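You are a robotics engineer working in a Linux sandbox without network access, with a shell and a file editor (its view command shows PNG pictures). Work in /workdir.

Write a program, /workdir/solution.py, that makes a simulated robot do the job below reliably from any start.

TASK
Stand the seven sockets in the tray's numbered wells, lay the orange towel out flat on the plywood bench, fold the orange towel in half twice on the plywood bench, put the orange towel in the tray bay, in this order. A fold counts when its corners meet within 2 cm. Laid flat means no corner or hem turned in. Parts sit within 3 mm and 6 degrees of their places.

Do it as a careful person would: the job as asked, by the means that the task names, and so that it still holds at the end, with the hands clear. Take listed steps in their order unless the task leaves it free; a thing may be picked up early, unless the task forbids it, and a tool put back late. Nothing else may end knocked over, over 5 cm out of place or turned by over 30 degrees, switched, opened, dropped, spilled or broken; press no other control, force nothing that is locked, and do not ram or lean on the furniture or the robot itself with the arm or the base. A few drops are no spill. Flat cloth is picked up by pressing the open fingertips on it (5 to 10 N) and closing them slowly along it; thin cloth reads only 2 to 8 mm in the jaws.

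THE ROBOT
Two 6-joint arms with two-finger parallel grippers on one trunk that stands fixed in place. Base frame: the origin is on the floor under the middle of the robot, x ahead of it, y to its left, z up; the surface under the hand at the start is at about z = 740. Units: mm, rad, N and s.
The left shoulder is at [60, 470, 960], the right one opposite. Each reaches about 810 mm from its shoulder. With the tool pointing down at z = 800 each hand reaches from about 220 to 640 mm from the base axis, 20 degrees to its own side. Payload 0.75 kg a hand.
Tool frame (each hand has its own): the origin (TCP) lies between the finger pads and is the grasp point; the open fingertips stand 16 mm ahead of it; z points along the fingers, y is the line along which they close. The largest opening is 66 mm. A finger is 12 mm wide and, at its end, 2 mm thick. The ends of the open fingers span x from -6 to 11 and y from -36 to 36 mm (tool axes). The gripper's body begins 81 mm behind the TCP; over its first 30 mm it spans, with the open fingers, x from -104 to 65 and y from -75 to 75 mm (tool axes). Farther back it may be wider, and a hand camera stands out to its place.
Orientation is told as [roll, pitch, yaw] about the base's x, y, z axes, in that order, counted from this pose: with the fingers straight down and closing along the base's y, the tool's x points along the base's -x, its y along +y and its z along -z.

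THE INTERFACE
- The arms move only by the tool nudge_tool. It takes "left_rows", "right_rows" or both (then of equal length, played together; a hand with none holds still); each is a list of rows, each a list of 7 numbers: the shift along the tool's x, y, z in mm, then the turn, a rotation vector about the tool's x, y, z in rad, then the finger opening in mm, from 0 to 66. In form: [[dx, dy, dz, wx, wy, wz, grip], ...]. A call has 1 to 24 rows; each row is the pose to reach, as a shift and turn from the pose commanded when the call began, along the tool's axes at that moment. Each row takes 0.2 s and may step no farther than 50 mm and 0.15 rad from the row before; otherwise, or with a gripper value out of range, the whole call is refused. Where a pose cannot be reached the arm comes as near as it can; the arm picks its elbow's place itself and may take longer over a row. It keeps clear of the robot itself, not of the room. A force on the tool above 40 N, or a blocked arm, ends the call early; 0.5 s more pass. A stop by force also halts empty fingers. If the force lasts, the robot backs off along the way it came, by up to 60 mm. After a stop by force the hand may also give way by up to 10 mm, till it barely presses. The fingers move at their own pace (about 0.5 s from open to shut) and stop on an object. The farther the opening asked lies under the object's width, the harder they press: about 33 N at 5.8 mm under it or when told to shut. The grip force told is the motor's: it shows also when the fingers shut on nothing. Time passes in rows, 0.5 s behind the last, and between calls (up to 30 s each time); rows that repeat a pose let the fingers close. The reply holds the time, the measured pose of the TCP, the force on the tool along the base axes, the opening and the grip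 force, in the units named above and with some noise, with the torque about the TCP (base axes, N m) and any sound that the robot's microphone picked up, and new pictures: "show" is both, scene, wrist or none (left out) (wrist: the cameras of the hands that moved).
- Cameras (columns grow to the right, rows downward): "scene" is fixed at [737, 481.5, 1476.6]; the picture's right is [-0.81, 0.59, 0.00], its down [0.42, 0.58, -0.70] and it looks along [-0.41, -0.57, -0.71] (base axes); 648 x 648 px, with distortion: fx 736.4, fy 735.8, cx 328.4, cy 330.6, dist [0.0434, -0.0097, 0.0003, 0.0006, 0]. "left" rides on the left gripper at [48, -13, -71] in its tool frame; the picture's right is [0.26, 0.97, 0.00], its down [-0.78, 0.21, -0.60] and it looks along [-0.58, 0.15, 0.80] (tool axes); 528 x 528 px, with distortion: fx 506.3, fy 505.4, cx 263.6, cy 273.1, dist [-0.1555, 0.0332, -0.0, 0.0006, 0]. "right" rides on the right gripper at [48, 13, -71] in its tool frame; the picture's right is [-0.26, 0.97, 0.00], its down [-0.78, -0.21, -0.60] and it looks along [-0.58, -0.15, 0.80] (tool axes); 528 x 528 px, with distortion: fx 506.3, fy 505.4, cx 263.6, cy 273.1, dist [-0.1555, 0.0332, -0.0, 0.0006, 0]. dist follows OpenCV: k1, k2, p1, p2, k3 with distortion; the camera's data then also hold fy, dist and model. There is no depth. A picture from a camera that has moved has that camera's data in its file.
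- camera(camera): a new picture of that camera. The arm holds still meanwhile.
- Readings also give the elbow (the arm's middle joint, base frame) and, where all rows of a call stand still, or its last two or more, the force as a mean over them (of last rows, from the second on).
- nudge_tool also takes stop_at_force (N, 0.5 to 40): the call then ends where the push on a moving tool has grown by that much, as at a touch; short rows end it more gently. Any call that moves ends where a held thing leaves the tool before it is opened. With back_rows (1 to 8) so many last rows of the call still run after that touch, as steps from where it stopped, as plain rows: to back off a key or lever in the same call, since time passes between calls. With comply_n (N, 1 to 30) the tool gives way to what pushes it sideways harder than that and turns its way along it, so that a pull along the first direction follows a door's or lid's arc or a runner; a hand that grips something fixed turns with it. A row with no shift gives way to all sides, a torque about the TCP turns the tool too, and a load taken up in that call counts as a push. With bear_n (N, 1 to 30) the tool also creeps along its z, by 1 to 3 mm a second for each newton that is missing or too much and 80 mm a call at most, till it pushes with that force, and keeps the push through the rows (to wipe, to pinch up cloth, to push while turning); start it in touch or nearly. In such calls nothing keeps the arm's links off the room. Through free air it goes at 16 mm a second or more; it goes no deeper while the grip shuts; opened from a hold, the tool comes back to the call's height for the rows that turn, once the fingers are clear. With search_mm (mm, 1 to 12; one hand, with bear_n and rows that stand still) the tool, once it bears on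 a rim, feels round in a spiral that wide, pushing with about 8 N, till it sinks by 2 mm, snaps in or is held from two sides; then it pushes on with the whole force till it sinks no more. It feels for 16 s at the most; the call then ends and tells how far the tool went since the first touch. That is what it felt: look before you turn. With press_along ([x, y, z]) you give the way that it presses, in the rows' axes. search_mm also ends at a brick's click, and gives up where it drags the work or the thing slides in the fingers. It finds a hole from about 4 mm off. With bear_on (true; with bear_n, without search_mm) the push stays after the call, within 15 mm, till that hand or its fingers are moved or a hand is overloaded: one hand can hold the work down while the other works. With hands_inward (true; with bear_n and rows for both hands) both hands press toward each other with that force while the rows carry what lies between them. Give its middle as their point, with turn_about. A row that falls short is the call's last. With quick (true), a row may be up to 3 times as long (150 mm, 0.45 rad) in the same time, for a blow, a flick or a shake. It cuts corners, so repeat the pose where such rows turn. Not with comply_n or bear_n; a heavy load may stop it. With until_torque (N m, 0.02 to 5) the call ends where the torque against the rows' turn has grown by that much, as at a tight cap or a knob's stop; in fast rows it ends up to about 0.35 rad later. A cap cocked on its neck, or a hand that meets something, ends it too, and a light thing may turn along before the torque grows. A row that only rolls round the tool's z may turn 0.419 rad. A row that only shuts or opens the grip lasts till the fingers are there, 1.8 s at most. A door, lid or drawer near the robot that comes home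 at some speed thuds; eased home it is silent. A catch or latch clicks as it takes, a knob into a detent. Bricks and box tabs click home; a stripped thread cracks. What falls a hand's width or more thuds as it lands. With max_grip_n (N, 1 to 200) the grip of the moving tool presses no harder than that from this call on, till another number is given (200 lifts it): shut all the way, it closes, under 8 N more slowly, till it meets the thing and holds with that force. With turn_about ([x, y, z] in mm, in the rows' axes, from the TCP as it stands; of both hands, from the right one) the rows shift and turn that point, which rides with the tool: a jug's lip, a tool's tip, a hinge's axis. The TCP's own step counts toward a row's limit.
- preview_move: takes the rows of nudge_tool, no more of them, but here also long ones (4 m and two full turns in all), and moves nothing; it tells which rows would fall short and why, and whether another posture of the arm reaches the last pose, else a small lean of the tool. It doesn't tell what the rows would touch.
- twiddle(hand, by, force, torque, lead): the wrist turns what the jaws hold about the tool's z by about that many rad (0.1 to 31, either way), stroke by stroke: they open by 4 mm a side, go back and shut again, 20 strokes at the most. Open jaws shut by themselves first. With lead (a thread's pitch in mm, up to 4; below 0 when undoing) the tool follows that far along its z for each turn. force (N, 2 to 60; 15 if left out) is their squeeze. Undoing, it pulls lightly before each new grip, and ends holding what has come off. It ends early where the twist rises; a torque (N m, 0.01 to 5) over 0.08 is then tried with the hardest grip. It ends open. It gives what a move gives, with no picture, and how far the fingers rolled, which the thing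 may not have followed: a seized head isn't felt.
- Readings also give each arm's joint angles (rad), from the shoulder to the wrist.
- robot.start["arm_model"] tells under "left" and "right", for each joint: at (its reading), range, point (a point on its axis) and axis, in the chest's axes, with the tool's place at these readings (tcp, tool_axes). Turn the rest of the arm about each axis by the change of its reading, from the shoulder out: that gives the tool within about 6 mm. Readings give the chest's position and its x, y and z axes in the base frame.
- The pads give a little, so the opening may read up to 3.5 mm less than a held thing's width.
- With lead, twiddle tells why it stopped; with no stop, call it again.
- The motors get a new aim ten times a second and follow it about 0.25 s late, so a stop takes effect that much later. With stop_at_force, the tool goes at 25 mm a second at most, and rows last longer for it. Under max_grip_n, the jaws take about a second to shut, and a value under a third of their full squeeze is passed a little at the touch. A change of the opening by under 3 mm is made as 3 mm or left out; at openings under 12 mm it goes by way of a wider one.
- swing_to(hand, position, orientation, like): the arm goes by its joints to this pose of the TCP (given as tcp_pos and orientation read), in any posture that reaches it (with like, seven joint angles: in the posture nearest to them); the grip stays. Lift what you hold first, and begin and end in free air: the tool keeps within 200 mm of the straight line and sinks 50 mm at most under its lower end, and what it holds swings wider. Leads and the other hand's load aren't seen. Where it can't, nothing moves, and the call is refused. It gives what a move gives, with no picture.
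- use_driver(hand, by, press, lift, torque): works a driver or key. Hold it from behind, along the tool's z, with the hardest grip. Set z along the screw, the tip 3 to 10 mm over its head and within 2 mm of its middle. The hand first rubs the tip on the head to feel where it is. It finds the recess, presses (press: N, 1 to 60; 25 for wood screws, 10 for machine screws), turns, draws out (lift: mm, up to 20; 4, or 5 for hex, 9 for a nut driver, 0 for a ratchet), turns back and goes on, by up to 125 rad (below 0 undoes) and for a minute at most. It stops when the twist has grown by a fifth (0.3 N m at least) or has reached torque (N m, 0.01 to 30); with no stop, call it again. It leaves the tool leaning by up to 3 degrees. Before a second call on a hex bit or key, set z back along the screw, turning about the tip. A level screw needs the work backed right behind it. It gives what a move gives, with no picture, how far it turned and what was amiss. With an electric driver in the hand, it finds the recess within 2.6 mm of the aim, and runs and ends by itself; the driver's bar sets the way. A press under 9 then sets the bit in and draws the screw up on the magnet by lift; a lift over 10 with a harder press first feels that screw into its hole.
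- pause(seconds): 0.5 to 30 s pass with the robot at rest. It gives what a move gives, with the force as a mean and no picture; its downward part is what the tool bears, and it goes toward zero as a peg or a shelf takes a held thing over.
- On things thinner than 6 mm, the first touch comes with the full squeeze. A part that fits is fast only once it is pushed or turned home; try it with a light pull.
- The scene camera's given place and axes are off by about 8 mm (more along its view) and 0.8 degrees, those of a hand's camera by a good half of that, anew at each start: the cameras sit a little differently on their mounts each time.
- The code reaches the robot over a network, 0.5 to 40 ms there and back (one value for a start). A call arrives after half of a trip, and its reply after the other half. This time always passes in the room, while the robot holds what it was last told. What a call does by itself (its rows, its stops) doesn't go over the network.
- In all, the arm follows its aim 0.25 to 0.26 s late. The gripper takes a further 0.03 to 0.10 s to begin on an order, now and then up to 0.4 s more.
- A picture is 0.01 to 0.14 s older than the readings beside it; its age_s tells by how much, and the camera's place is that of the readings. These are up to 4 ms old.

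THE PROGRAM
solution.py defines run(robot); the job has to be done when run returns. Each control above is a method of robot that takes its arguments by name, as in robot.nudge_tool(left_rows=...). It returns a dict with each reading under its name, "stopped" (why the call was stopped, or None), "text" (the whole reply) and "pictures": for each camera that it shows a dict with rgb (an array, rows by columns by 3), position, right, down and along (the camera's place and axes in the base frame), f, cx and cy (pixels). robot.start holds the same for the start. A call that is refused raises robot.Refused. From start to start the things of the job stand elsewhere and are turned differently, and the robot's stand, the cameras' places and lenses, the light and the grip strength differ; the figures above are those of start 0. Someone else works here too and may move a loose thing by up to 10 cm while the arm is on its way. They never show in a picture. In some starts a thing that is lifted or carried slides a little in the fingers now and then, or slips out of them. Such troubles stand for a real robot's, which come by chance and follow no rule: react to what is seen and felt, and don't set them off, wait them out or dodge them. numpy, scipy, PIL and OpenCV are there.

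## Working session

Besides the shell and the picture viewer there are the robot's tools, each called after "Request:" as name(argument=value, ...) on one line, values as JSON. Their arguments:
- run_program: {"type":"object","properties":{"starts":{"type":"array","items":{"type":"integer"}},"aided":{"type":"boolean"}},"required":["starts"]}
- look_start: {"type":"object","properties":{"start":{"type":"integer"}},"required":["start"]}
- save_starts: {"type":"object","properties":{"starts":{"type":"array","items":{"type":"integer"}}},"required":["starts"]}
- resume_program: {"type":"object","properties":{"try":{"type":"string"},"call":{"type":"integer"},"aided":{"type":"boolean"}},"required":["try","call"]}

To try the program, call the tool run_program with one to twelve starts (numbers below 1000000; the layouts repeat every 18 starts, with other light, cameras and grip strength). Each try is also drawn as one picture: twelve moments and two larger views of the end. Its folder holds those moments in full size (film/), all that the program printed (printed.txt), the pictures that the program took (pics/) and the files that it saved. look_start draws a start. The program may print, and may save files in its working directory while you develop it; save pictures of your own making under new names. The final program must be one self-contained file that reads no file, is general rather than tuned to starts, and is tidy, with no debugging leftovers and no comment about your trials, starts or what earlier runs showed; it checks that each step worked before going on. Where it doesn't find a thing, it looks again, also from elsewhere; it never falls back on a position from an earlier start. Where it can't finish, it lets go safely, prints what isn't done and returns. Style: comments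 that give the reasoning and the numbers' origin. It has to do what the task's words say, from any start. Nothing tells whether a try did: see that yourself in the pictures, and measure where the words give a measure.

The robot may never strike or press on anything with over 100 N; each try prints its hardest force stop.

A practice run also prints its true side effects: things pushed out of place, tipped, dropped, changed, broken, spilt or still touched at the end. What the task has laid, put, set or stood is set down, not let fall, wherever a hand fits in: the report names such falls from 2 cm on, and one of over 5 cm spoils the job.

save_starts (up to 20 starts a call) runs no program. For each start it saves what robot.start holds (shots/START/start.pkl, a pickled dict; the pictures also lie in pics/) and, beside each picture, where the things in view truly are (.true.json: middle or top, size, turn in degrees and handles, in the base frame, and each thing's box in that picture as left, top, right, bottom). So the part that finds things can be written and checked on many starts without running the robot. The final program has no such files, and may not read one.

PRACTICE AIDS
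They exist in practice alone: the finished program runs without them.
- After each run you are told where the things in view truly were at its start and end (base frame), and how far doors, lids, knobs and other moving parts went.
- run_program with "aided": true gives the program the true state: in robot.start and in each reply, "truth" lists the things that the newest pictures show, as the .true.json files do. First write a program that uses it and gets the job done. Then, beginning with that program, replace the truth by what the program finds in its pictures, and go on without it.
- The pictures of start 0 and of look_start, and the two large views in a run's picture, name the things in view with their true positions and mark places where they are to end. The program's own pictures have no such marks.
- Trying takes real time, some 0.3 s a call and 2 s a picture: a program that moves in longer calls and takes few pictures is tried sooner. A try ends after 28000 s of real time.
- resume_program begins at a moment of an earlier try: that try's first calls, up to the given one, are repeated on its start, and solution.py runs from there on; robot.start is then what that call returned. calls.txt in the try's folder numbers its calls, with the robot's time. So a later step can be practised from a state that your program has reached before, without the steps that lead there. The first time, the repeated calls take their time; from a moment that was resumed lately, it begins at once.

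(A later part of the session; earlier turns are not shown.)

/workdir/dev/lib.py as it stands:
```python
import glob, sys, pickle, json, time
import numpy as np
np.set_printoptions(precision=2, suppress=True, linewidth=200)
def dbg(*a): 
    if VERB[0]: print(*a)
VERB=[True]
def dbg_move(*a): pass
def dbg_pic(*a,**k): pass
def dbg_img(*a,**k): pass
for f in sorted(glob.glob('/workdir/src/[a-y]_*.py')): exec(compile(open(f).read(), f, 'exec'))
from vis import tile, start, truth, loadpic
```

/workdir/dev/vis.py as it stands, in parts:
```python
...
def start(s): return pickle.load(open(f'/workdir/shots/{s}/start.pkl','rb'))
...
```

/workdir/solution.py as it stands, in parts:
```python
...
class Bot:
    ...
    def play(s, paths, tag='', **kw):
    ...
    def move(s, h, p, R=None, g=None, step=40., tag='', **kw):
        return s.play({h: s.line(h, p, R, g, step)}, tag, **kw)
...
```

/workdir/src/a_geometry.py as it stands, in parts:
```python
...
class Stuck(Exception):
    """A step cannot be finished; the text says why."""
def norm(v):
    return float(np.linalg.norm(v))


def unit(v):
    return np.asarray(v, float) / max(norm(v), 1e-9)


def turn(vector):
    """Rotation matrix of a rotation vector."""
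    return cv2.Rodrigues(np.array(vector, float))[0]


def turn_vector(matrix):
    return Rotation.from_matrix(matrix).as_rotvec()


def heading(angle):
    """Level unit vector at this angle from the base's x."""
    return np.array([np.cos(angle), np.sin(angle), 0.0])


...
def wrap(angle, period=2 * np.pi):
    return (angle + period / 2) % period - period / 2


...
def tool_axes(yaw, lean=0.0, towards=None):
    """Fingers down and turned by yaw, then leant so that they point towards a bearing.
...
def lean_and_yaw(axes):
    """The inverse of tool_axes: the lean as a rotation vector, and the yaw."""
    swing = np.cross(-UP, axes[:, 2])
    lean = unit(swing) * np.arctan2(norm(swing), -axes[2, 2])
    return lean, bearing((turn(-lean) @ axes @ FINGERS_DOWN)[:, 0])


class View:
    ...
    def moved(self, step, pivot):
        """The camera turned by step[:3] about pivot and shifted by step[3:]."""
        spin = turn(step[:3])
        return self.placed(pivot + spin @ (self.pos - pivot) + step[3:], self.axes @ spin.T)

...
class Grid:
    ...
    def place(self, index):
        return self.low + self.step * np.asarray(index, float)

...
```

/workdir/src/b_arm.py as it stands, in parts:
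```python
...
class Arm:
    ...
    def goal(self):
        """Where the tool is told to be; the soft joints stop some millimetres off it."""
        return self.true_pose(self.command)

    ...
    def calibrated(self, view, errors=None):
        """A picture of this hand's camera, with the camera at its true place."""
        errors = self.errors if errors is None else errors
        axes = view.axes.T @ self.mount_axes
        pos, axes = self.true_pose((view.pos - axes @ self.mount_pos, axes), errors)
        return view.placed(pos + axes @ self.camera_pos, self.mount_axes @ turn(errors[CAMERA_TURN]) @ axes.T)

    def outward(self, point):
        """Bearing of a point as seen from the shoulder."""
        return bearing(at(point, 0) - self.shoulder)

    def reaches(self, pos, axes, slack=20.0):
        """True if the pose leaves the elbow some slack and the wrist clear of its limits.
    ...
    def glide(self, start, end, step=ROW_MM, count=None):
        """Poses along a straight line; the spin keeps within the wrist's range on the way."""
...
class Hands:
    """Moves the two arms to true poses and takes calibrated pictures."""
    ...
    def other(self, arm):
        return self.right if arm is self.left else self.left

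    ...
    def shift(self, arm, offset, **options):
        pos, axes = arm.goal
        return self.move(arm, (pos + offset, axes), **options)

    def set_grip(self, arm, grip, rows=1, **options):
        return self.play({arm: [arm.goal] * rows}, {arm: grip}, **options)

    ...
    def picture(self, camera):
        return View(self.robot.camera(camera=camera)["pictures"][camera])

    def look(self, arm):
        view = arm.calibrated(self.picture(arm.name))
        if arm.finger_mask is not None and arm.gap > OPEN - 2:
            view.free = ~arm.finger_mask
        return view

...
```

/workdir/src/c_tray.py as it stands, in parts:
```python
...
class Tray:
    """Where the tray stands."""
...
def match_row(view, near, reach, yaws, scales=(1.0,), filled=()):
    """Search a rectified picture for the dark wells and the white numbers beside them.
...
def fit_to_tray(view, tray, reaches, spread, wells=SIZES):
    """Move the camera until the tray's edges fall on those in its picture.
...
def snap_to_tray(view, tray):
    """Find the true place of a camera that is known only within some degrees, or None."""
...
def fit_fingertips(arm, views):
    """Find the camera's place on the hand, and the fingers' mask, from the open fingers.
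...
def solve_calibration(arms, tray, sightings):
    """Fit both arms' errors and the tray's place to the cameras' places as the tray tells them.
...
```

```bash
cd /workdir/src && cat > d_job.py <<'EOF'
class Cell(Hands):
    """The calibrated robot at its bench."""

    def __init__(self, robot):
        super().__init__(robot)
        self.tray = None

    def park(self, *arms):
        """Swing hands up and out to their own side, clear of the work and the cameras."""
        paths = {}
        for arm in arms:
            pos, axes = arm.goal
            rest = (at(arm.shoulder + [270, -70 * arm.side, 0], BENCH + 290), tool_axes(-0.3 * arm.side, 0.25))
            if norm(pos - rest[0]) > 30:
                high = (at(pos, max(pos[2], BENCH + 150)), axes)
                paths[arm] = arm.glide(arm.goal, high)[pos[2] >= high[0][2]:] + arm.glide(high, rest)
        if paths:
            self.play(paths, {arm: OPEN for arm in paths})

    def viewpoint(self, arm, target, distance, axes):
        """The pose with these axes from which the camera sees the target clear of the fingers."""
        sight = unit(axes @ arm.mount_axes.T @ [0, -0.12, 1])
        pos = target - distance * sight - axes @ arm.camera_pos
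        # 110 mm over the bench clears all that stands on it, a heap of cloth included.
        clear = pos[2] > BENCH + 110 + TIP and pos[0] > 210
        return (pos, axes) if clear and arm.reaches(pos, axes) else None

    def overhead(self, arm, target, distance, yaws=None):
        """The reachable pose that looks most steeply down on the target, or None."""
        out, best = arm.outward(target), (np.inf, None)
        now = wrap(lean_and_yaw(arm.goal[1])[1] - out)
        spins = np.arange(-2.7, 2.71, 0.3) if yaws is None else wrap(np.asarray(yaws) - out)
        for spin in spins:
            leans = [(0, 0)] + [(a, b) for a in (0.2, 0.4, 0.55, 0.7) for b in np.arange(12) * np.pi / 6]
            for lean, towards in leans:
                axes = tool_axes(out + spin, lean, out + towards)
                steep = -unit(axes @ arm.mount_axes.T @ [0, -0.12, 1])[2]
                cost = np.arccos(min(steep, 1.0)) + 0.06 * abs(spin - now)
                if cost < best[0]:
                    pose = self.viewpoint(arm, target, distance, axes)
                    best = (cost, pose) if pose else best
        return best[1]

    def find_tray(self):
        """Find the tray in the scene picture, and correct that camera's place by it."""
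        view = self.picture("scene")
        score, tray, _ = match_row(view, np.array([420.0, 100, 0]), 350, np.radians(np.arange(-30, 31, 2.0)))
        dbg("tray", score, tray.pos, tray.yaw)  #DBG
        if score < 0.15:
            raise Stuck("the tray is not to be seen")
        return tray, view

    def calibrate(self):
        """Look at the tray from several postures of each arm and solve for the arms' errors."""
        self.park(*self.arms)
        tray, scene = self.find_tray()
        # Spin, lean and the lean's bearing: each wrist joint has to move to show its offset.
        postures = [(0, 0, 0), (0.7, 0.45, -2.0), (1.4, 0.3, 0), (2.4, 0.55, 0), (0.3, 0.3, 0.5),
                    (-0.7, 0.45, 2.0), (-1.4, 0.35, -0.5), (-2.3, 0.55, 0.2), (0, 0.3, np.pi)]
        sightings = []
        for arm in self.arms:
            views = []
            for spin, lean, towards in postures:
                poses = (self.viewpoint(arm, target, distance, tool_axes(out + spin * arm.side, lean, out + towards * arm.side))
                         for along in (0, 50, 100) for distance in (270, 330, 400)
                         for target in [tray.place(-70, along * arm.side, 20)] for out in [arm.outward(target)])
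                pose = next((pose for pose in poses if pose), None)
                if pose:
                    self.move(arm, pose, grip=OPEN)
                    views.append(self.picture(arm.name))
            self.park(arm)
            fit_fingertips(arm, views)
            for view in views:
                view.free = ~arm.finger_mask
                fit = snap_to_tray(arm.calibrated(view), tray)
                if fit and fit[2] > 80:
                    sightings.append((arm, view, *fit[:2]))
        for _ in range(2):
            tray, misses = solve_calibration(self.arms, tray, sightings)
            sightings = [(arm, view, *fit_to_tray(arm.calibrated(view), tray, (4, 3, 2), [0.01] * 3 + [3.0] * 3)[:2])
                         for arm, view, _, _ in sightings]
        self.tray, misses = solve_calibration(self.arms, tray, sightings)
        dbg("calibrated", self.tray.pos, self.tray.yaw, misses, [s[0].name[0] for s in sightings])  #DBG
        for arm in self.arms: dbg(arm.name, np.degrees(arm.errors[:6]), arm.errors[6:12], np.degrees(arm.errors[12:]))  #DBG
        _, seen, _ = match_row(scene, self.tray.well(17), 60, self.tray.yaw + np.radians(np.arange(-3, 3.1, 0.5)))
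        scene = scene.moved(np.r_[0, 0, self.tray.yaw - seen.yaw, self.tray.well(17) - seen.well(17)], seen.well(17))
        scene, _, agree = fit_to_tray(scene, self.tray, (5, 3, 2), [0.01] * 3 + [8.0] * 3)
        self.scene_place = (scene.pos, scene.axes)


EOF
cat > /workdir/dev/harness.py <<'EOF'
# ---- development only ----
import pickle, time, os, traceback
np.set_printoptions(precision=1, suppress=True, linewidth=220)
LOG = open('log.txt', 'w'); PICS = []; DEV = {'calls': 0, 'tag': '', 'truth': {}, 't': 0, 'n': {}}
def dbg(*a):
    print(f"[{DEV['calls']} {DEV['t']:.0f}s]", *[f'{x:.2f}' if isinstance(x, float) else x for x in a], file=LOG, flush=True)
def dbg_move(hands, plans, reply, options):
    for arm in plans:
        p, R = arm.pose; g, G = arm.goal
        dbg('   mv', arm.name[0], 'tip', arm.tip, 'goal-p', g - p, 'rot', np.degrees(turn_vector(G @ R.T)), 'F', arm.force, 'gap', arm.gap,
            reply['stopped'] or '', [l for l in reply['text'].split('\n') if not l.startswith(('left_', 'right_', 'chest', 't:')) and 'joints allow' not in l] or '')
def dbg_img(name, img):
    DEV['k'] = DEV.get('k', 0) + 1
    cv2.imwrite(f"dbg_{DEV['calls']:03d}_{name}.jpg", img[..., ::-1] if img.ndim == 3 else img)
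class Spy:
    def __init__(s, robot): s.r = robot; s.start = robot.start; s.Refused = robot.Refused; s.note(robot.start)
    def note(s, res):
        DEV['t'] = res.get('t', DEV['t'])
        for t in res.get('truth', None) or []: DEV['truth'][t['name']] = t
    def __getattr__(s, name):
        def call(**kw):
            res = getattr(s.r, name)(**kw); DEV['calls'] += 1; s.note(res); return res
        return call
def spy_pictures():
    def wrap_(fn, kind):
        def inner(self, *a):
            v = fn(self, *a)
            cam = a[0].name if a else 'scene'
            PICS.append(dict(call=DEV['calls'], cam=cam, tag=DEV['tag'], png=cv2.imencode('.png', v.rgb, [cv2.IMWRITE_PNG_COMPRESSION, 1])[1], pos=v.pos, axes=v.axes, focal=v.focal, centre=v.centre, dist=v.dist,
                             free=np.packbits(v.free), truth=dict(DEV['truth']), poses={m.name: (*m.pose, m.gap) for m in self.arms}, tray=self.tray and (*self.tray.pos[:2], self.tray.yaw)))
            return v
        return inner
    Hands.look = wrap_(Hands.look, 'hand'); Hands.look_scene = wrap_(Hands.look_scene, 'scene')
spy_pictures()
def freeze(o):
    if isinstance(o, (Arm, Tray)): return {'__cls__': type(o).__name__, **o.__dict__}
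    return o
def thaw(o):
    if isinstance(o, dict) and '__cls__' in o:
        x = object.__new__(globals()[o['__cls__']]); x.__dict__.update({k: v for k, v in o.items() if k != '__cls__'}); return x
    return o
def checkpoint(cell, name):
    st = {k: freeze(v) for k, v in cell.__dict__.items() if k not in ('robot', 'arms') and isinstance(freeze(v), (dict, tuple, list, float, int, np.ndarray, type(None)))}
    try: pickle.dump((DEV['calls'], st, DEV['truth']), open(f'ck_{name}.pkl', 'wb'))
    except Exception as e: dbg('checkpoint failed', e)
    dbg('CHECKPOINT', name, DEV['calls'])
def restore(robot, cls):
    import glob
    best = None
    for f in sorted(glob.glob('/workdir/runs/*/ck_*.pkl'), key=os.path.getmtime):
        n, st, tr = pickle.load(open(f, 'rb'))
        if 'left_tcp_pos' in robot.start and all(np.abs(st[h]['read'][0] - robot.start[h + '_tcp_pos']).max() < 0.25 for h in ('left', 'right')): best = (f, n, st, tr)
    f, n, st, tr = best
    cell = object.__new__(cls); cell.__dict__.update({k: thaw(v) for k, v in st.items()}); cell.robot = robot; cell.arms = (cell.left, cell.right)
    DEV['calls'] = n; DEV['truth'] = {**tr, **DEV['truth']}; dbg('restored', f)
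    return cell
def true_of(cell, name):
    t = DEV['truth'][name]; return t
def shift_of(cell): return at(cell.tray.pos - DEV['truth']['call-out tray']['centre'], 0)
WORDS = dict(zip(SIZES, 'eleven thirteen fifteen seventeen nineteen twenty-two twenty-four'.split()))
def run(robot):
    t0 = time.time()
    try: experiment(Spy(robot))
    except Exception: print(traceback.format_exc()[-1200:]); dbg(traceback.format_exc())
    finally:
        pickle.dump(PICS, open('views.pkl', 'wb')); dbg('real time', time.time() - t0)
EOF
cat > /workdir/dev/mk.sh <<'EOF'
#!/bin/bash
cd /workdir; cat src/[a-y]_*.py dev/harness.py dev/$1.py > solution.py; python3 -m py_compile solution.py; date
EOF
chmod +x /workdir/dev/mk.sh
cat >> /workdir/dev/lib.py <<'EOF'
def views(run):
    out=[]
    for d in pickle.load(open(glob.glob(f'/workdir/runs/{run}*/views.pkl')[0],'rb')):
        v=object.__new__(View); v.__dict__.update(d); v.rgb=cv2.imdecode(d['png'],1); n=v.rgb.shape[0]
        v.free=np.unpackbits(d['free'])[:n*n].reshape(n,n).astype(bool)
        v.tray=d['tray'] and Tray(*d['tray']); out.append(v)
    return out
def show(m): return np.ascontiguousarray(m[::-1,::-1])
def label(im,t): 
    im=im.copy(); cv2.putText(im,str(t),(4,16),0,.55,(0,0,0),3); cv2.putText(im,str(t),(4,16),0,.55,(255,255,0),1); return im
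WORDS = dict(zip(SIZES, 'eleven thirteen fifteen seventeen nineteen twenty-two twenty-four'.split()))
EOF
cat > /workdir/dev/e4.py <<'EOF'
H = dict(zip(SIZES, (37, 38, 39, 40, 42, 43, 45))); DIA = dict(zip(SIZES, (16.4, 19, 22, 25, 28, 31.4, 34.8)))
def settle(c, arm, pose, n=6, tol=0.3):
    for k in range(n):
        p, R = arm.pose; e = pose[0] - p; w = turn_vector(pose[1] @ R.T)
        dbg('settle', k, e, np.degrees(w))
        if norm(e) < tol: break
        g, G = arm.goal
        c.play({arm: [(g + e, turn(w) @ G)]})
def experiment(robot):
    c = Cell(robot); c.calibrate(); checkpoint(c, 'cal')
    sh = shift_of(c)
    for y in (-250, -100, 50, 200):
        arm = c.left if y > 0 else c.right
        pose = c.overhead(arm, c.tray.place(-180, y, 30), 300)
        if pose: c.park(c.other(arm)); c.move(arm, pose); DEV['tag'] = 'survey'; c.look(arm)
    for size in (24, 11, 17):
        t = DEV['truth'][WORDS[size] + ' millimetre socket']; xy = np.array(t['centre']) + sh
        well = c.tray.well(size)
        arm = min(c.arms, key=lambda a: max(norm(a.shoulder - xy), norm(a.shoulder - well)))
        c.park(c.other(arm))
        lean = 0.3
        R = tool_axes(arm.outward(xy), lean); tip = at(xy, BENCH + 21) + heading(arm.outward(xy)) * 9 * np.tan(lean)
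        g = (tip - TIP * R[:, 2], R)
        back = (g[0] - R[:, 2] * 50, R)
        c.move(arm, (back[0] + 50 * UP, R), back, grip=OPEN); DEV['tag'] = f'pre{size}'; c.look(arm)
        settle(c, arm, back, 2)
        c.shift(arm, R[:, 2] * 50, grip=DIA[size] + 14, step=12)
        settle(c, arm, g, 8)
        DEV['tag'] = f'around{size}'; c.look(arm)
        c.set_grip(arm, 0, 2); DEV['tag'] = f'grip{size}'; c.look(arm)
        p, R = arm.pose; hold = R.T @ (at(xy, BENCH) - p); dbg('hold', hold)
        c.shift(arm, 70 * UP); DEV['tag'] = f'lift{size}'; c.look(arm)
        R = tool_axes(arm.outward(well), lean); over = (well + 4 * UP - R @ hold, R)
        c.move(arm, (over[0] + 45 * UP, R), (over[0] + 10 * UP, R))
        settle(c, arm, over, 10); DEV['tag'] = f'over{size}'; c.look(arm)
        for k in range(5):
            c.shift(arm, -5 * UP); dbg('bottom', arm.pose[0] + arm.pose[1] @ hold - well)
        DEV['tag'] = f'in{size}'; c.look(arm)
        c.set_grip(arm, DIA[size] + 8, 2); c.shift(arm, 70 * UP); DEV['tag'] = f'done{size}'; c.look(arm)
        dbg(DEV['truth'][WORDS[size] + ' millimetre socket'], well - sh)
EOF
/workdir/dev/mk.sh e4
```

```text
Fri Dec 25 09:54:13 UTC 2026
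```

Request:
run_program(starts=[5], aided=true)

```text
start 5: the program ran to its end; ended at 0 s after 0 calls; force stops 0; side effects: none; picture: runs/005_start5/film.png
truly, at the start (base frame, mm): eleven millimetre socket middle [397.0, -36.0, 758.0], turned -58.0 degrees; thirteen millimetre socket middle [324.0, 151.0, 759.0], turned 146.0 degrees; fifteen millimetre socket middle [278.0, 187.0, 760.0], turned 63.0 degrees; seventeen millimetre socket middle [319.0, 313.0, 760.0], turned 11.0 degrees; nineteen millimetre socket middle [333.0, 208.0, 761.0], turned -94.0 degrees; twenty-two millimetre socket middle [314.0, 96.0, 762.0], turned -91.0 degrees; twenty-four millimetre socket middle [306.0, -30.0, 762.0], turned -78.0 degrees; orange towel middle [526.0, -178.0, 762.0], its own corners [[566.0, -189.0, 743.0], [585.0, -76.0, 743.0], [380.0, -226.0, 744.0], [587.0, -298.0, 743.0]], 26% lying open; plywood bench top [600.0, 10.0, 740.0], turned 90.0 degrees; tray bay top [527.0, 173.0, 748.0], turned -90.0 degrees; call-out tray middle [502.0, 173.0, 760.0], turned -90.0 degrees; red tape gun middle [459.0, 419.0, 769.0], turned 2.0 degrees
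truly, at the end (base frame, mm): eleven millimetre socket middle [397.0, -36.0, 758.0], turned -58.0 degrees; thirteen millimetre socket middle [324.0, 151.0, 759.0], turned 146.0 degrees; fifteen millimetre socket middle [278.0, 187.0, 760.0], turned 63.0 degrees; seventeen millimetre socket middle [319.0, 313.0, 760.0], turned 11.0 degrees; nineteen millimetre socket middle [333.0, 208.0, 761.0], turned -94.0 degrees; twenty-two millimetre socket middle [314.0, 96.0, 762.0], turned -91.0 degrees; twenty-four millimetre socket middle [306.0, -30.0, 762.0], turned -78.0 degrees; orange towel middle [526.0, -178.0, 762.0], its own corners [[566.0, -189.0, 743.0], [585.0, -76.0, 743.0], [380.0, -226.0, 744.0], [587.0, -298.0, 743.0]], 26% lying open; plywood bench top [600.0, 10.0, 740.0], turned 90.0 degrees; tray bay top [527.0, 173.0, 748.0], turned -90.0 degrees; call-out tray middle [502.0, 173.0, 760.0], turned -90.0 degrees; red tape gun middle [459.0, 419.0, 769.0], turned 2.0 degrees
Traceback (most recent call last):
  File "solution.py", line 787, in run
    try: experiment(Spy(robot))
         ~~~~~~~~~~^^^^^^^^^^^^
  File "solution.py", line 800, in experiment
    c = Cell(robot); c.calibrate(); checkpoint(c, 'cal')
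                     ~~~~~~~~~~~^^
  File "solution.py", line 689, in calibrate
    self.park(*self.arms)
    ~~~~~~~~~^^^^^^^^^^^^
  File "solution.py", line 650, in park
    paths[arm] = arm.glide(arm.goal, high)[pos[2] >= high[0][2]:] + arm.glide(high, rest)
                 ~~~~~~~~~~~~~~~~~~~~~~~~~^^^^^^^^^^^^^^^^^^^^^^^
TypeError: slice indices must be integers or None or have an __index__ method
```

```bash
cd /workdir/runs; d=$(ls -d *_start5 | tail -1); echo $d; grep -v ' mv ' $d/log.txt | cut -c1-200 | head -90; grep ' mv ' $d/log.txt | grep "'" | cut -c1-300| head -5
```

```text
005_start5
[0 0s] Traceback (most recent call last):
  File "solution.py", line 787, in run
    try: experiment(Spy(robot))
         ~~~~~~~~~~^^^^^^^^^^^^
  File "solution.py", line 800, in experiment
    c = Cell(robot); c.calibrate(); checkpoint(c, 'cal')
                     ~~~~~~~~~~~^^
  File "solution.py", line 689, in calibrate
    self.park(*self.arms)
    ~~~~~~~~~^^^^^^^^^^^^
  File "solution.py", line 650, in park
    paths[arm] = arm.glide(arm.goal, high)[pos[2] >= high[0][2]:] + arm.glide(high, rest)
                 ~~~~~~~~~~~~~~~~~~~~~~~~~^^^^^^^^^^^^^^^^^^^^^^^
TypeError: slice indices must be integers or None or have an __index__ method

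[0 0s] real time 0.00
```

```bash
cd /workdir; ls src dev runs; wc -l src/*.py dev/*.py; cat src/a_geometry.py
```

```text
dev:
base0.py
c1.py
c2.py
c3.py
c4.py
e1.py
e2.py
e3.py
e4.py
f1.py
f2.py
harness.py
j1.py
lib.py
mk.sh
s1.py
t1.py
vis.py

runs:
002_start0
003_start6
004_start0
004_start13
004_start7
005_start5

src:
a_geometry.py
b_arm.py
c_tray.py
d_job.py
  227 src/a_geometry.py
  228 src/b_arm.py
  179 src/c_tray.py
   90 src/d_job.py
   93 dev/base0.py
   13 dev/c1.py
   85 dev/c2.py
   21 dev/c3.py
   33 dev/c4.py
   25 dev/e1.py
   17 dev/e2.py
   23 dev/e3.py
   40 dev/e4.py
   11 dev/f1.py
   40 dev/f2.py
   66 dev/harness.py
   25 dev/j1.py
   22 dev/lib.py
   21 dev/s1.py
   27 dev/t1.py
   40 dev/vis.py
 1326 total
import cv2
import numpy as np
from scipy import ndimage
from scipy.optimize import least_squares
from scipy.spatial.transform import Rotation

# ======================================================================================
# Geometry and pictures
# ======================================================================================

BENCH = 740.0                       # height of the bench top; calibration takes up any offset
TIP = 16.0                          # the fingertips stand this far ahead of the TCP
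OPEN = 66.0                         # largest opening of the fingers
UP = np.array([0.0, 0.0, 1.0])
FINGERS_DOWN = np.diag([-1.0, 1.0, -1.0])   # tool axes (columns) at roll = pitch = yaw = 0


class Stuck(Exception):
    """A step cannot be finished; the text says why."""


def norm(v):
    return float(np.linalg.norm(v))


def unit(v):
    return np.asarray(v, float) / max(norm(v), 1e-9)


def turn(vector):
    """Rotation matrix of a rotation vector."""
    return cv2.Rodrigues(np.array(vector, float))[0]


def turn_vector(matrix):
    return Rotation.from_matrix(matrix).as_rotvec()


def heading(angle):
    """Level unit vector at this angle from the base's x."""
    return np.array([np.cos(angle), np.sin(angle), 0.0])


def bearing(v):
    return float(np.arctan2(v[1], v[0]))


def wrap(angle, period=2 * np.pi):
    return (angle + period / 2) % period - period / 2


def at(xy, z):
    return np.array([xy[0], xy[1], z], float)


def tool_axes(yaw, lean=0.0, towards=None):
    """Fingers down and turned by yaw, then leant so that they point towards a bearing.

    Leaning towards the yaw itself (the default) keeps the closing line level.
    """
    towards = yaw if towards is None else towards
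    return turn(lean * heading(towards - np.pi / 2)) @ turn(yaw * UP) @ FINGERS_DOWN


def lean_and_yaw(axes):
    """The inverse of tool_axes: the lean as a rotation vector, and the yaw."""
    swing = np.cross(-UP, axes[:, 2])
    lean = unit(swing) * np.arctan2(norm(swing), -axes[2, 2])
    return lean, bearing((turn(-lean) @ axes @ FINGERS_DOWN)[:, 0])


class View:
    """A picture with its camera's place (pos), axes (rows: right, down, along) and lens."""

    def __init__(self, data):
        self.rgb = np.asarray(data["rgb"])
        self.pos = np.array(data["position"], float)
        self.axes = Rotation.from_matrix([data["right"], data["down"], data["along"]]).as_matrix()
        self.focal = np.array([data["f"], data.get("fy", data["f"])], float)
        self.centre = np.array([data["cx"], data["cy"]], float)
        self.dist = np.array(data.get("dist", np.zeros(5)), float)
        self.free = np.ones(self.rgb.shape[:2], bool)   # False where the fingers hide the room

    def placed(self, pos, axes):
        other = object.__new__(View)
        other.__dict__.update(self.__dict__, pos=pos, axes=axes)
        return other

    def moved(self, step, pivot):
        """The camera turned by step[:3] about pivot and shifted by step[3:]."""
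        spin = turn(step[:3])
        return self.placed(pivot + spin @ (self.pos - pivot) + step[3:], self.axes @ spin.T)

    def project(self, points):
        """Pixels of points; those behind the camera or far off its axis land far outside."""
        local = (np.asarray(points, float) - self.pos) @ self.axes.T
        depth = np.maximum(local[..., 2], 1e-3)
        x, y = local[..., 0] / depth, local[..., 1] / depth
        outside = x * x + y * y > 1.0
        x, y = np.where(outside, 0, x), np.where(outside, 0, y)
        k1, k2, p1, p2, k3 = self.dist
        r = x * x + y * y
        bulge = 1 + r * (k1 + r * (k2 + r * k3))
        bent = np.stack([x * bulge + 2 * p1 * x * y + p2 * (r + 2 * x * x),
                         y * bulge + 2 * p2 * x * y + p1 * (r + 2 * y * y)], -1)
        return np.where(outside[..., None], -1e4, bent * self.focal + self.centre)

    def rays(self, pixels):
        bent = (np.reshape(pixels, (-1, 1, 2)) - self.centre) / self.focal
        flat = cv2.undistortPoints(bent.astype(float), np.eye(3), self.dist)[:, 0]
        return (np.c_[flat, np.ones(len(flat))] @ self.axes).reshape(np.shape(pixels)[:-1] + (3,))

    def hit(self, pixels, z):
        """Where the pixels' rays meet the level plane at height z."""
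        rays = self.rays(pixels)
        return self.pos + rays * (z - self.pos[2]) / rays[..., 2:]

    def sees(self, pixels, margin=2):
        rows, columns = self.free.shape
        u, v = np.moveaxis(np.rint(pixels).astype(int), -1, 0)
        inside = (u >= margin) & (u < columns - margin) & (v >= margin) & (v < rows - margin)
        return inside & self.free[np.clip(v, 0, rows - 1), np.clip(u, 0, columns - 1)]

    def resample(self, points, image=None):
        """The picture (or a map of its size) at a grid of points, and which of them it shows."""
        pixels = self.project(points).astype(np.float32)
        image = self.rgb if image is None else image
        values = cv2.remap(image, pixels[..., 0], pixels[..., 1], cv2.INTER_LINEAR,
                           borderMode=cv2.BORDER_REPLICATE)
        return values, self.sees(pixels)

    def grey(self):
        grey = cv2.GaussianBlur(self.rgb.astype(np.float32) @ np.float32([0.45, 0.35, 0.2]), (0, 0), 0.7)
        return grey / max(float(np.median(grey[self.free])), 20.0)

    def redness(self, blur=1.0):
        """Hue between yellow (0) and red (1): about 0.4 for plywood, 0.65 for tray and towel."""
        r, g, b = cv2.split(cv2.GaussianBlur(self.rgb.astype(np.float32), (0, 0), blur))
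        return np.clip((r - g) / np.maximum(r - b, 0.15 * r + 4), 0, 1)


class Grid:
    """A rectangle of the bench, sampled so that map[i, j] lies at low + step * (i, j)."""

    def __init__(self, low, high, step):
        self.low, self.step = np.array(low[:2], float), step
        self.shape = tuple(int(n) for n in np.ceil((np.array(high[:2]) - self.low) / step) + 1)

    def points(self, z):
        xy = self.place(np.stack(np.indices(self.shape), -1))
        return np.dstack([xy, np.full(self.shape, float(z))])

    def place(self, index):
        return self.low + self.step * np.asarray(index, float)

    def index(self, points):
        return (np.asarray(points)[..., :2] - self.low) / self.step

    def read(self, values, points, outside=0.0):
        index = np.moveaxis(np.atleast_2d(self.index(points)), -1, 0)
        found = ndimage.map_coordinates(np.asarray(values, np.float32), index, order=1, cval=outside)
        return found.reshape(np.shape(points)[:-1])


class Outline:
    """Sample points of a model's edges, each with the edge's direction and a way across it."""

    def __init__(self):
        self.points, self.along, self.across = np.zeros((3, 0, 3))

    def add(self, points, along, across):
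        self.points = np.vstack([self.points, points])
        self.along = np.vstack([self.along, np.broadcast_to(along, np.shape(points))])
        self.across = np.vstack([self.across, np.broadcast_to(across, np.shape(points))])

    def line(self, a, b, across, count, trim=0.08):
        part = np.linspace(trim, 1 - trim, count)[:, None]
        self.add((1 - part) * a + part * b, unit(np.subtract(b, a)), across)

    def circle(self, centre, radius, count, axes=np.eye(3)):
        angle = np.arange(count) * 2 * np.pi / count
        out = np.c_[np.cos(angle), np.sin(angle), 0 * angle] @ axes.T
        self.add(centre + radius * out, np.cross(axes[:, 2], out), out)

    def seek(self, view, image, reach, rising=True):
        """Look across each point, up to reach pixels either way, for the image's edge.

        With rising, only edges count at which the image grows in the direction across.
        Returns the edges' pixels, their normals and their strength (0 where there is none).
        """
        pixels = view.project(self.points)
        tangent = view.project(self.points + 0.3 * self.along) - pixels
        normal = tangent[:, ::-1] * [1, -1] / (np.linalg.norm(tangent, axis=1)[:, None] + 1e-9)
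        side = ((view.project(self.points + 0.3 * self.across) - pixels) * normal).sum(1)
        normal *= np.sign(side)[:, None]
        offsets = np.arange(-reach - 1.5, reach + 1.6, 0.5)
        probes = pixels[:, None] + offsets[:, None] * normal[:, None]
        slide = normal[:, None, ::-1] * [1, -1]     # averaging along the edge quietens the grain
        profile = sum(ndimage.map_coordinates(image, np.moveaxis(probes + k * slide, -1, 0)[::-1], order=1)
                      for k in (-1, 0, 1)) / 3
        slope = profile[:, 4:] - profile[:, :-4]
        slope = slope if rising else np.abs(slope)
        rows, peak = np.arange(len(slope)), slope[:, 1:-1].argmax(1) + 1
        before, top, after = slope[rows, peak - 1], slope[rows, peak], slope[rows, peak + 1]
        fine = np.clip(0.5 * (before - after) / (before - 2 * top + after - 1e-9), -1, 1)
        offset = offsets[peak + 2] + 0.5 * fine
        found = view.sees(probes[:, 0]) & view.sees(probes[:, -1]) & (top >= before) & (top >= after)
        return pixels + offset[:, None] * normal, normal, np.where(found, np.maximum(top, 0), 0)


def robust_fit(misses, start, spread, width):
    """Improve parameters so that misses(parameters), in pixels, vanish.

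    Misses well beyond width count as outliers; spread is how far from zero each parameter is
    expected. Returns the parameters, the misses left and the data's information matrix.
    """
    first = misses(start)
    slopes = np.array([(misses(start + 1e-2 * step) - first) / 1e-2 for step in np.diag(spread)]).T
    left = first
    for stage in (2.0, 1.5, 1.2, 1.0, 1.0):
        weight = 1 / (1 + (left / (width * stage)) ** 2) ** 2
        information = slopes.T @ (slopes * weight[:, None])
        step = -np.linalg.solve(information + np.eye(len(start)), slopes.T @ (first * weight) + start / spread)
        left = first + slopes @ step
    return start + step * spread, left, information / np.outer(spread, spread)
```

```bash
cd /workdir; cat src/b_arm.py
```

```text
# ======================================================================================
# The arms
# ======================================================================================

# Tool axes (columns) in the frame of the last link, whose x runs along the fingers.
LINK_TO_TOOL = np.array([[0.0, 0, 1], [0, 1, 0], [-1, 0, 0]])
X_AXIS, Y_AXIS = np.eye(3)[:2]
ROW_MM, ROW_RAD, ROWS = 46.0, 0.135, 24     # a little under nudge_tool's limits

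# What lies between the readings and the truth, with the spread to be expected of each.
# Shoulder and elbow are nearly true; the degrees that the tool is off come from the wrist.
JOINTS, TOOL_SHIFT, BASE_SHIFT, CAMERA_TURN = slice(0, 6), slice(6, 9), slice(9, 12), slice(12, 15)
ERROR_SPREAD = np.r_[[0.01] * 3, [0.04] * 3, [5.0] * 3, 3.0, 3.0, 6.0, [0.007] * 3]


class Arm:
    """One arm's kinematics, calibration and last command.

    Poses are (position, axes) of the TCP. A read pose is one as the motors tell it; all
    other poses are true ones, in the frame that the calibration shares between the cameras.
    """

    def __init__(self, name, start):
        self.name = name
        self.side = 1 if name == "left" else -1
        model = start["arm_model"][name]
        shoulder, elbow, wrist = (np.array(model["point"][j]) for j in (1, 3, 5))
        self.shoulder = np.array(start["chest position"]) + shoulder @ np.array(start["chest axes"])
        self.upper, self.fore, self.hand = norm(elbow - shoulder), norm(wrist - elbow), norm(model["tcp"] - wrist)
        self.errors = np.zeros(len(ERROR_SPREAD))
        self.note(start)
        self.command = self.read
        self.grip = OPEN
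        # The camera's given mount, and its place as the fingertips in its pictures tell it.
        view = View(start["pictures"][name])
        self.mount_pos = self.read[1].T @ (view.pos - self.read[0])
        self.mount_axes = view.axes @ self.read[1]
        self.camera_pos = self.mount_pos.copy()
        self.finger_mask = None

    def note(self, reply):
        def field(key):
            return reply[f"{self.name}_{key}"]
        axes = Rotation.from_euler("xyz", field("orientation")).as_matrix() @ FINGERS_DOWN
        self.read = (np.array(field("tcp_pos"), float), axes)
        self.gap = float(field("finger_gap"))
        self.force = np.array(field("ft_force"), float)

    def angles(self, pos, axes):
        """Swing, rise of upper arm and forearm, and the wrist's roll, bend and spin."""
        wrist = pos - self.hand * axes[:, 2] - self.shoulder
        span = min(norm(wrist), self.upper + self.fore - 0.01)
        rise = np.arctan2(wrist[2], norm(wrist[:2]))

        def corner(near, far):
            return np.arccos(np.clip((near ** 2 + span ** 2 - far ** 2) / (2 * near * span), -1, 1))
        swing, fore = bearing(wrist), rise - corner(self.fore, self.upper)
        m = (turn(swing * UP) @ turn(-fore * Y_AXIS)).T @ axes @ LINK_TO_TOOL.T
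        return np.array([swing, rise + corner(self.upper, self.fore), fore, np.arctan2(m[1, 0], -m[2, 0]),
                         np.arccos(np.clip(m[0, 0], -1, 1)), np.arctan2(m[0, 1], m[0, 2])])

    def forward(self, angles):
        swing, upper, fore, roll, bend, spin = angles
        out = self.upper * np.cos(upper) + self.fore * np.cos(fore)
        wrist = out * heading(swing) + (self.upper * np.sin(upper) + self.fore * np.sin(fore)) * UP
        axes = (turn(swing * UP) @ turn(-fore * Y_AXIS) @ turn(roll * X_AXIS) @ turn(bend * Y_AXIS)
                @ turn(spin * X_AXIS) @ LINK_TO_TOOL)
        return self.shoulder + wrist + self.hand * axes[:, 2], axes

    def true_pose(self, read, errors=None):
        errors = self.errors if errors is None else errors
        pos, axes = self.forward(self.angles(*read) + errors[JOINTS])
        return pos + axes @ errors[TOOL_SHIFT] + errors[BASE_SHIFT], axes

    def read_pose(self, pos, axes):
        pos = pos - axes @ self.errors[TOOL_SHIFT] - self.errors[BASE_SHIFT]
        return self.forward(self.angles(pos, axes) - self.errors[JOINTS])

    @property
    def pose(self):
        """Where the tool is."""
        return self.true_pose(self.read)

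    @property
    def goal(self):
        """Where the tool is told to be; the soft joints stop some millimetres off it."""
        return self.true_pose(self.command)

    @property
    def tip(self):
        pos, axes = self.pose
        return pos + TIP * axes[:, 2]

    def calibrated(self, view, errors=None):
        """A picture of this hand's camera, with the camera at its true place."""
        errors = self.errors if errors is None else errors
        axes = view.axes.T @ self.mount_axes
        pos, axes = self.true_pose((view.pos - axes @ self.mount_pos, axes), errors)
        return view.placed(pos + axes @ self.camera_pos, self.mount_axes @ turn(errors[CAMERA_TURN]) @ axes.T)

    def outward(self, point):
        """Bearing of a point as seen from the shoulder."""
        return bearing(at(point, 0) - self.shoulder)

    def reaches(self, pos, axes, slack=20.0):
        """True if the pose leaves the elbow some slack and the wrist clear of its limits.

        The wrist bends by 2.2 rad and spins by 3.05 rad at most; nearly straight, its two
        rolls fall together and would swing wildly.
        """
        span = norm(pos - axes @ (self.errors[TOOL_SHIFT] + self.hand * UP) - self.errors[BASE_SHIFT] - self.shoulder)
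        if not 200 < span < self.upper + self.fore - slack:
            return False
        roll, bend, spin = self.angles(pos, axes)[3:]
        return abs(roll) < 1.3 and 0.25 < bend < 2.05 and abs(spin) < 2.85

    def holding_pose(self, tip, yaw, towards=None, least=0.0, most=1.4, slack=20.0):
        """The most upright pose that brings the fingertips to a point, or None."""
        for lean in np.arange(least, most + 1e-6, 0.02):
            axes = tool_axes(yaw, lean, towards)
            if self.reaches(tip - TIP * axes[:, 2], axes, slack):
                return tip - TIP * axes[:, 2], axes
        return None

    def glide(self, start, end, step=ROW_MM, count=None):
        """Poses along a straight line; the spin keeps within the wrist's range on the way."""
        (lean_a, yaw_a), (lean_b, yaw_b) = lean_and_yaw(start[1]), lean_and_yaw(end[1])
        out_a, out_b = self.outward(start[0]), self.outward(end[0])
        yaw_a, yaw_b = out_a + wrap(yaw_a - out_a), out_b + wrap(yaw_b - out_b)
        sweep = np.hypot(norm(lean_b - lean_a), 1.15 * (yaw_b - yaw_a))
        count = count or max(1, int(np.ceil(max(norm(end[0] - start[0]) / step, sweep / (0.9 * ROW_RAD)))))
        return [(start[0] + k * (end[0] - start[0]),
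                 turn(lean_a + k * (lean_b - lean_a)) @ turn((yaw_a + k * (yaw_b - yaw_a)) * UP) @ FINGERS_DOWN)
                for k in np.arange(1, count + 1) / count]


class Hands:
    """Moves the two arms to true poses and takes calibrated pictures."""

    def __init__(self, robot):
        self.robot = robot
        self.left, self.right = Arm("left", robot.start), Arm("right", robot.start)
        self.arms = (self.left, self.right)
        self.scene_place = None     # the scene camera's true place and axes, once known

    def other(self, arm):
        return self.right if arm is self.left else self.left

    def note(self, reply):
        for arm in self.arms:
            arm.note(reply)
        return reply

    def play(self, paths, grips=None, **options):
        """Run the arms through lists of poses, together. Returns why it stopped, or None.

        grips gives an arm's new opening, as one number or as one for each pose.
        """
        count = max(len(path) for path in paths.values())
        plans = {}
        for arm, path in paths.items():
            grip = np.broadcast_to((grips or {}).get(arm, arm.grip), len(path))
            plan = [(arm.read_pose(*pose), float(np.clip(g, 0, OPEN))) for pose, g in zip(path, grip)]
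            plans[arm] = plan + plan[-1:] * (count - len(plan))
        plans = self.within_limits(plans)
        for first in range(0, len(next(iter(plans.values()))), ROWS):
            rows = {}
            for arm, plan in plans.items():
                pos, axes = arm.command
                rows[arm.name + "_rows"] = [
                    [*map(float, axes.T @ (p - pos)), *map(float, turn_vector(axes.T @ a)), grip]
                    for (p, a), grip in plan[first:first + ROWS]]
                arm.command, arm.grip = plan[first:first + ROWS][-1]
            reply = self.note(self.robot.nudge_tool(**rows, **options))
            dbg_move(self, plans, reply, options)  #DBG
            if reply["stopped"]:
                for arm in plans:       # a stop leaves the command where the tool is
                    arm.command = arm.read
                return reply["stopped"]
        return None

    @staticmethod
    def within_limits(plans):
        """Cut rows that are too long into equal parts, alike for both arms."""
        last = {arm: arm.command for arm in plans}
        out = {arm: [] for arm in plans}
        for rows in zip(*plans.values()):
            steps = {arm: (pose[0] - last[arm][0], turn_vector(pose[1] @ last[arm][1].T))
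                     for arm, (pose, _) in zip(plans, rows)}
            parts = 1 + int(max(max(norm(shift) / 49.5, norm(spin) / 0.148) for shift, spin in steps.values()))
            for arm, (pose, grip) in zip(plans, rows):
                shift, spin = steps[arm]
                out[arm] += [((last[arm][0] + k * shift, turn(k * spin) @ last[arm][1]), grip)
                             for k in np.arange(1, parts + 1) / parts]
                last[arm] = pose
        return out

    def move(self, arm, *poses, grip=None, step=ROW_MM, **options):
        """Move one arm in straight lines through the poses."""
        path = [arm.goal]
        for pose in poses:
            path += arm.glide(path[-1], pose, step)
        return self.play({arm: path[1:]}, None if grip is None else {arm: grip}, **options)

    def shift(self, arm, offset, **options):
        pos, axes = arm.goal
        return self.move(arm, (pos + offset, axes), **options)

    def set_grip(self, arm, grip, rows=1, **options):
        return self.play({arm: [arm.goal] * rows}, {arm: grip}, **options)

    def wait(self, seconds):
        self.note(self.robot.pause(seconds=seconds))

    def picture(self, camera):
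        return View(self.robot.camera(camera=camera)["pictures"][camera])

    def look(self, arm):
        view = arm.calibrated(self.picture(arm.name))
        if arm.finger_mask is not None and arm.gap > OPEN - 2:
            view.free = ~arm.finger_mask
        return view

    def look_scene(self):
        view = self.picture("scene")
        return view.placed(*self.scene_place) if self.scene_place else view
```

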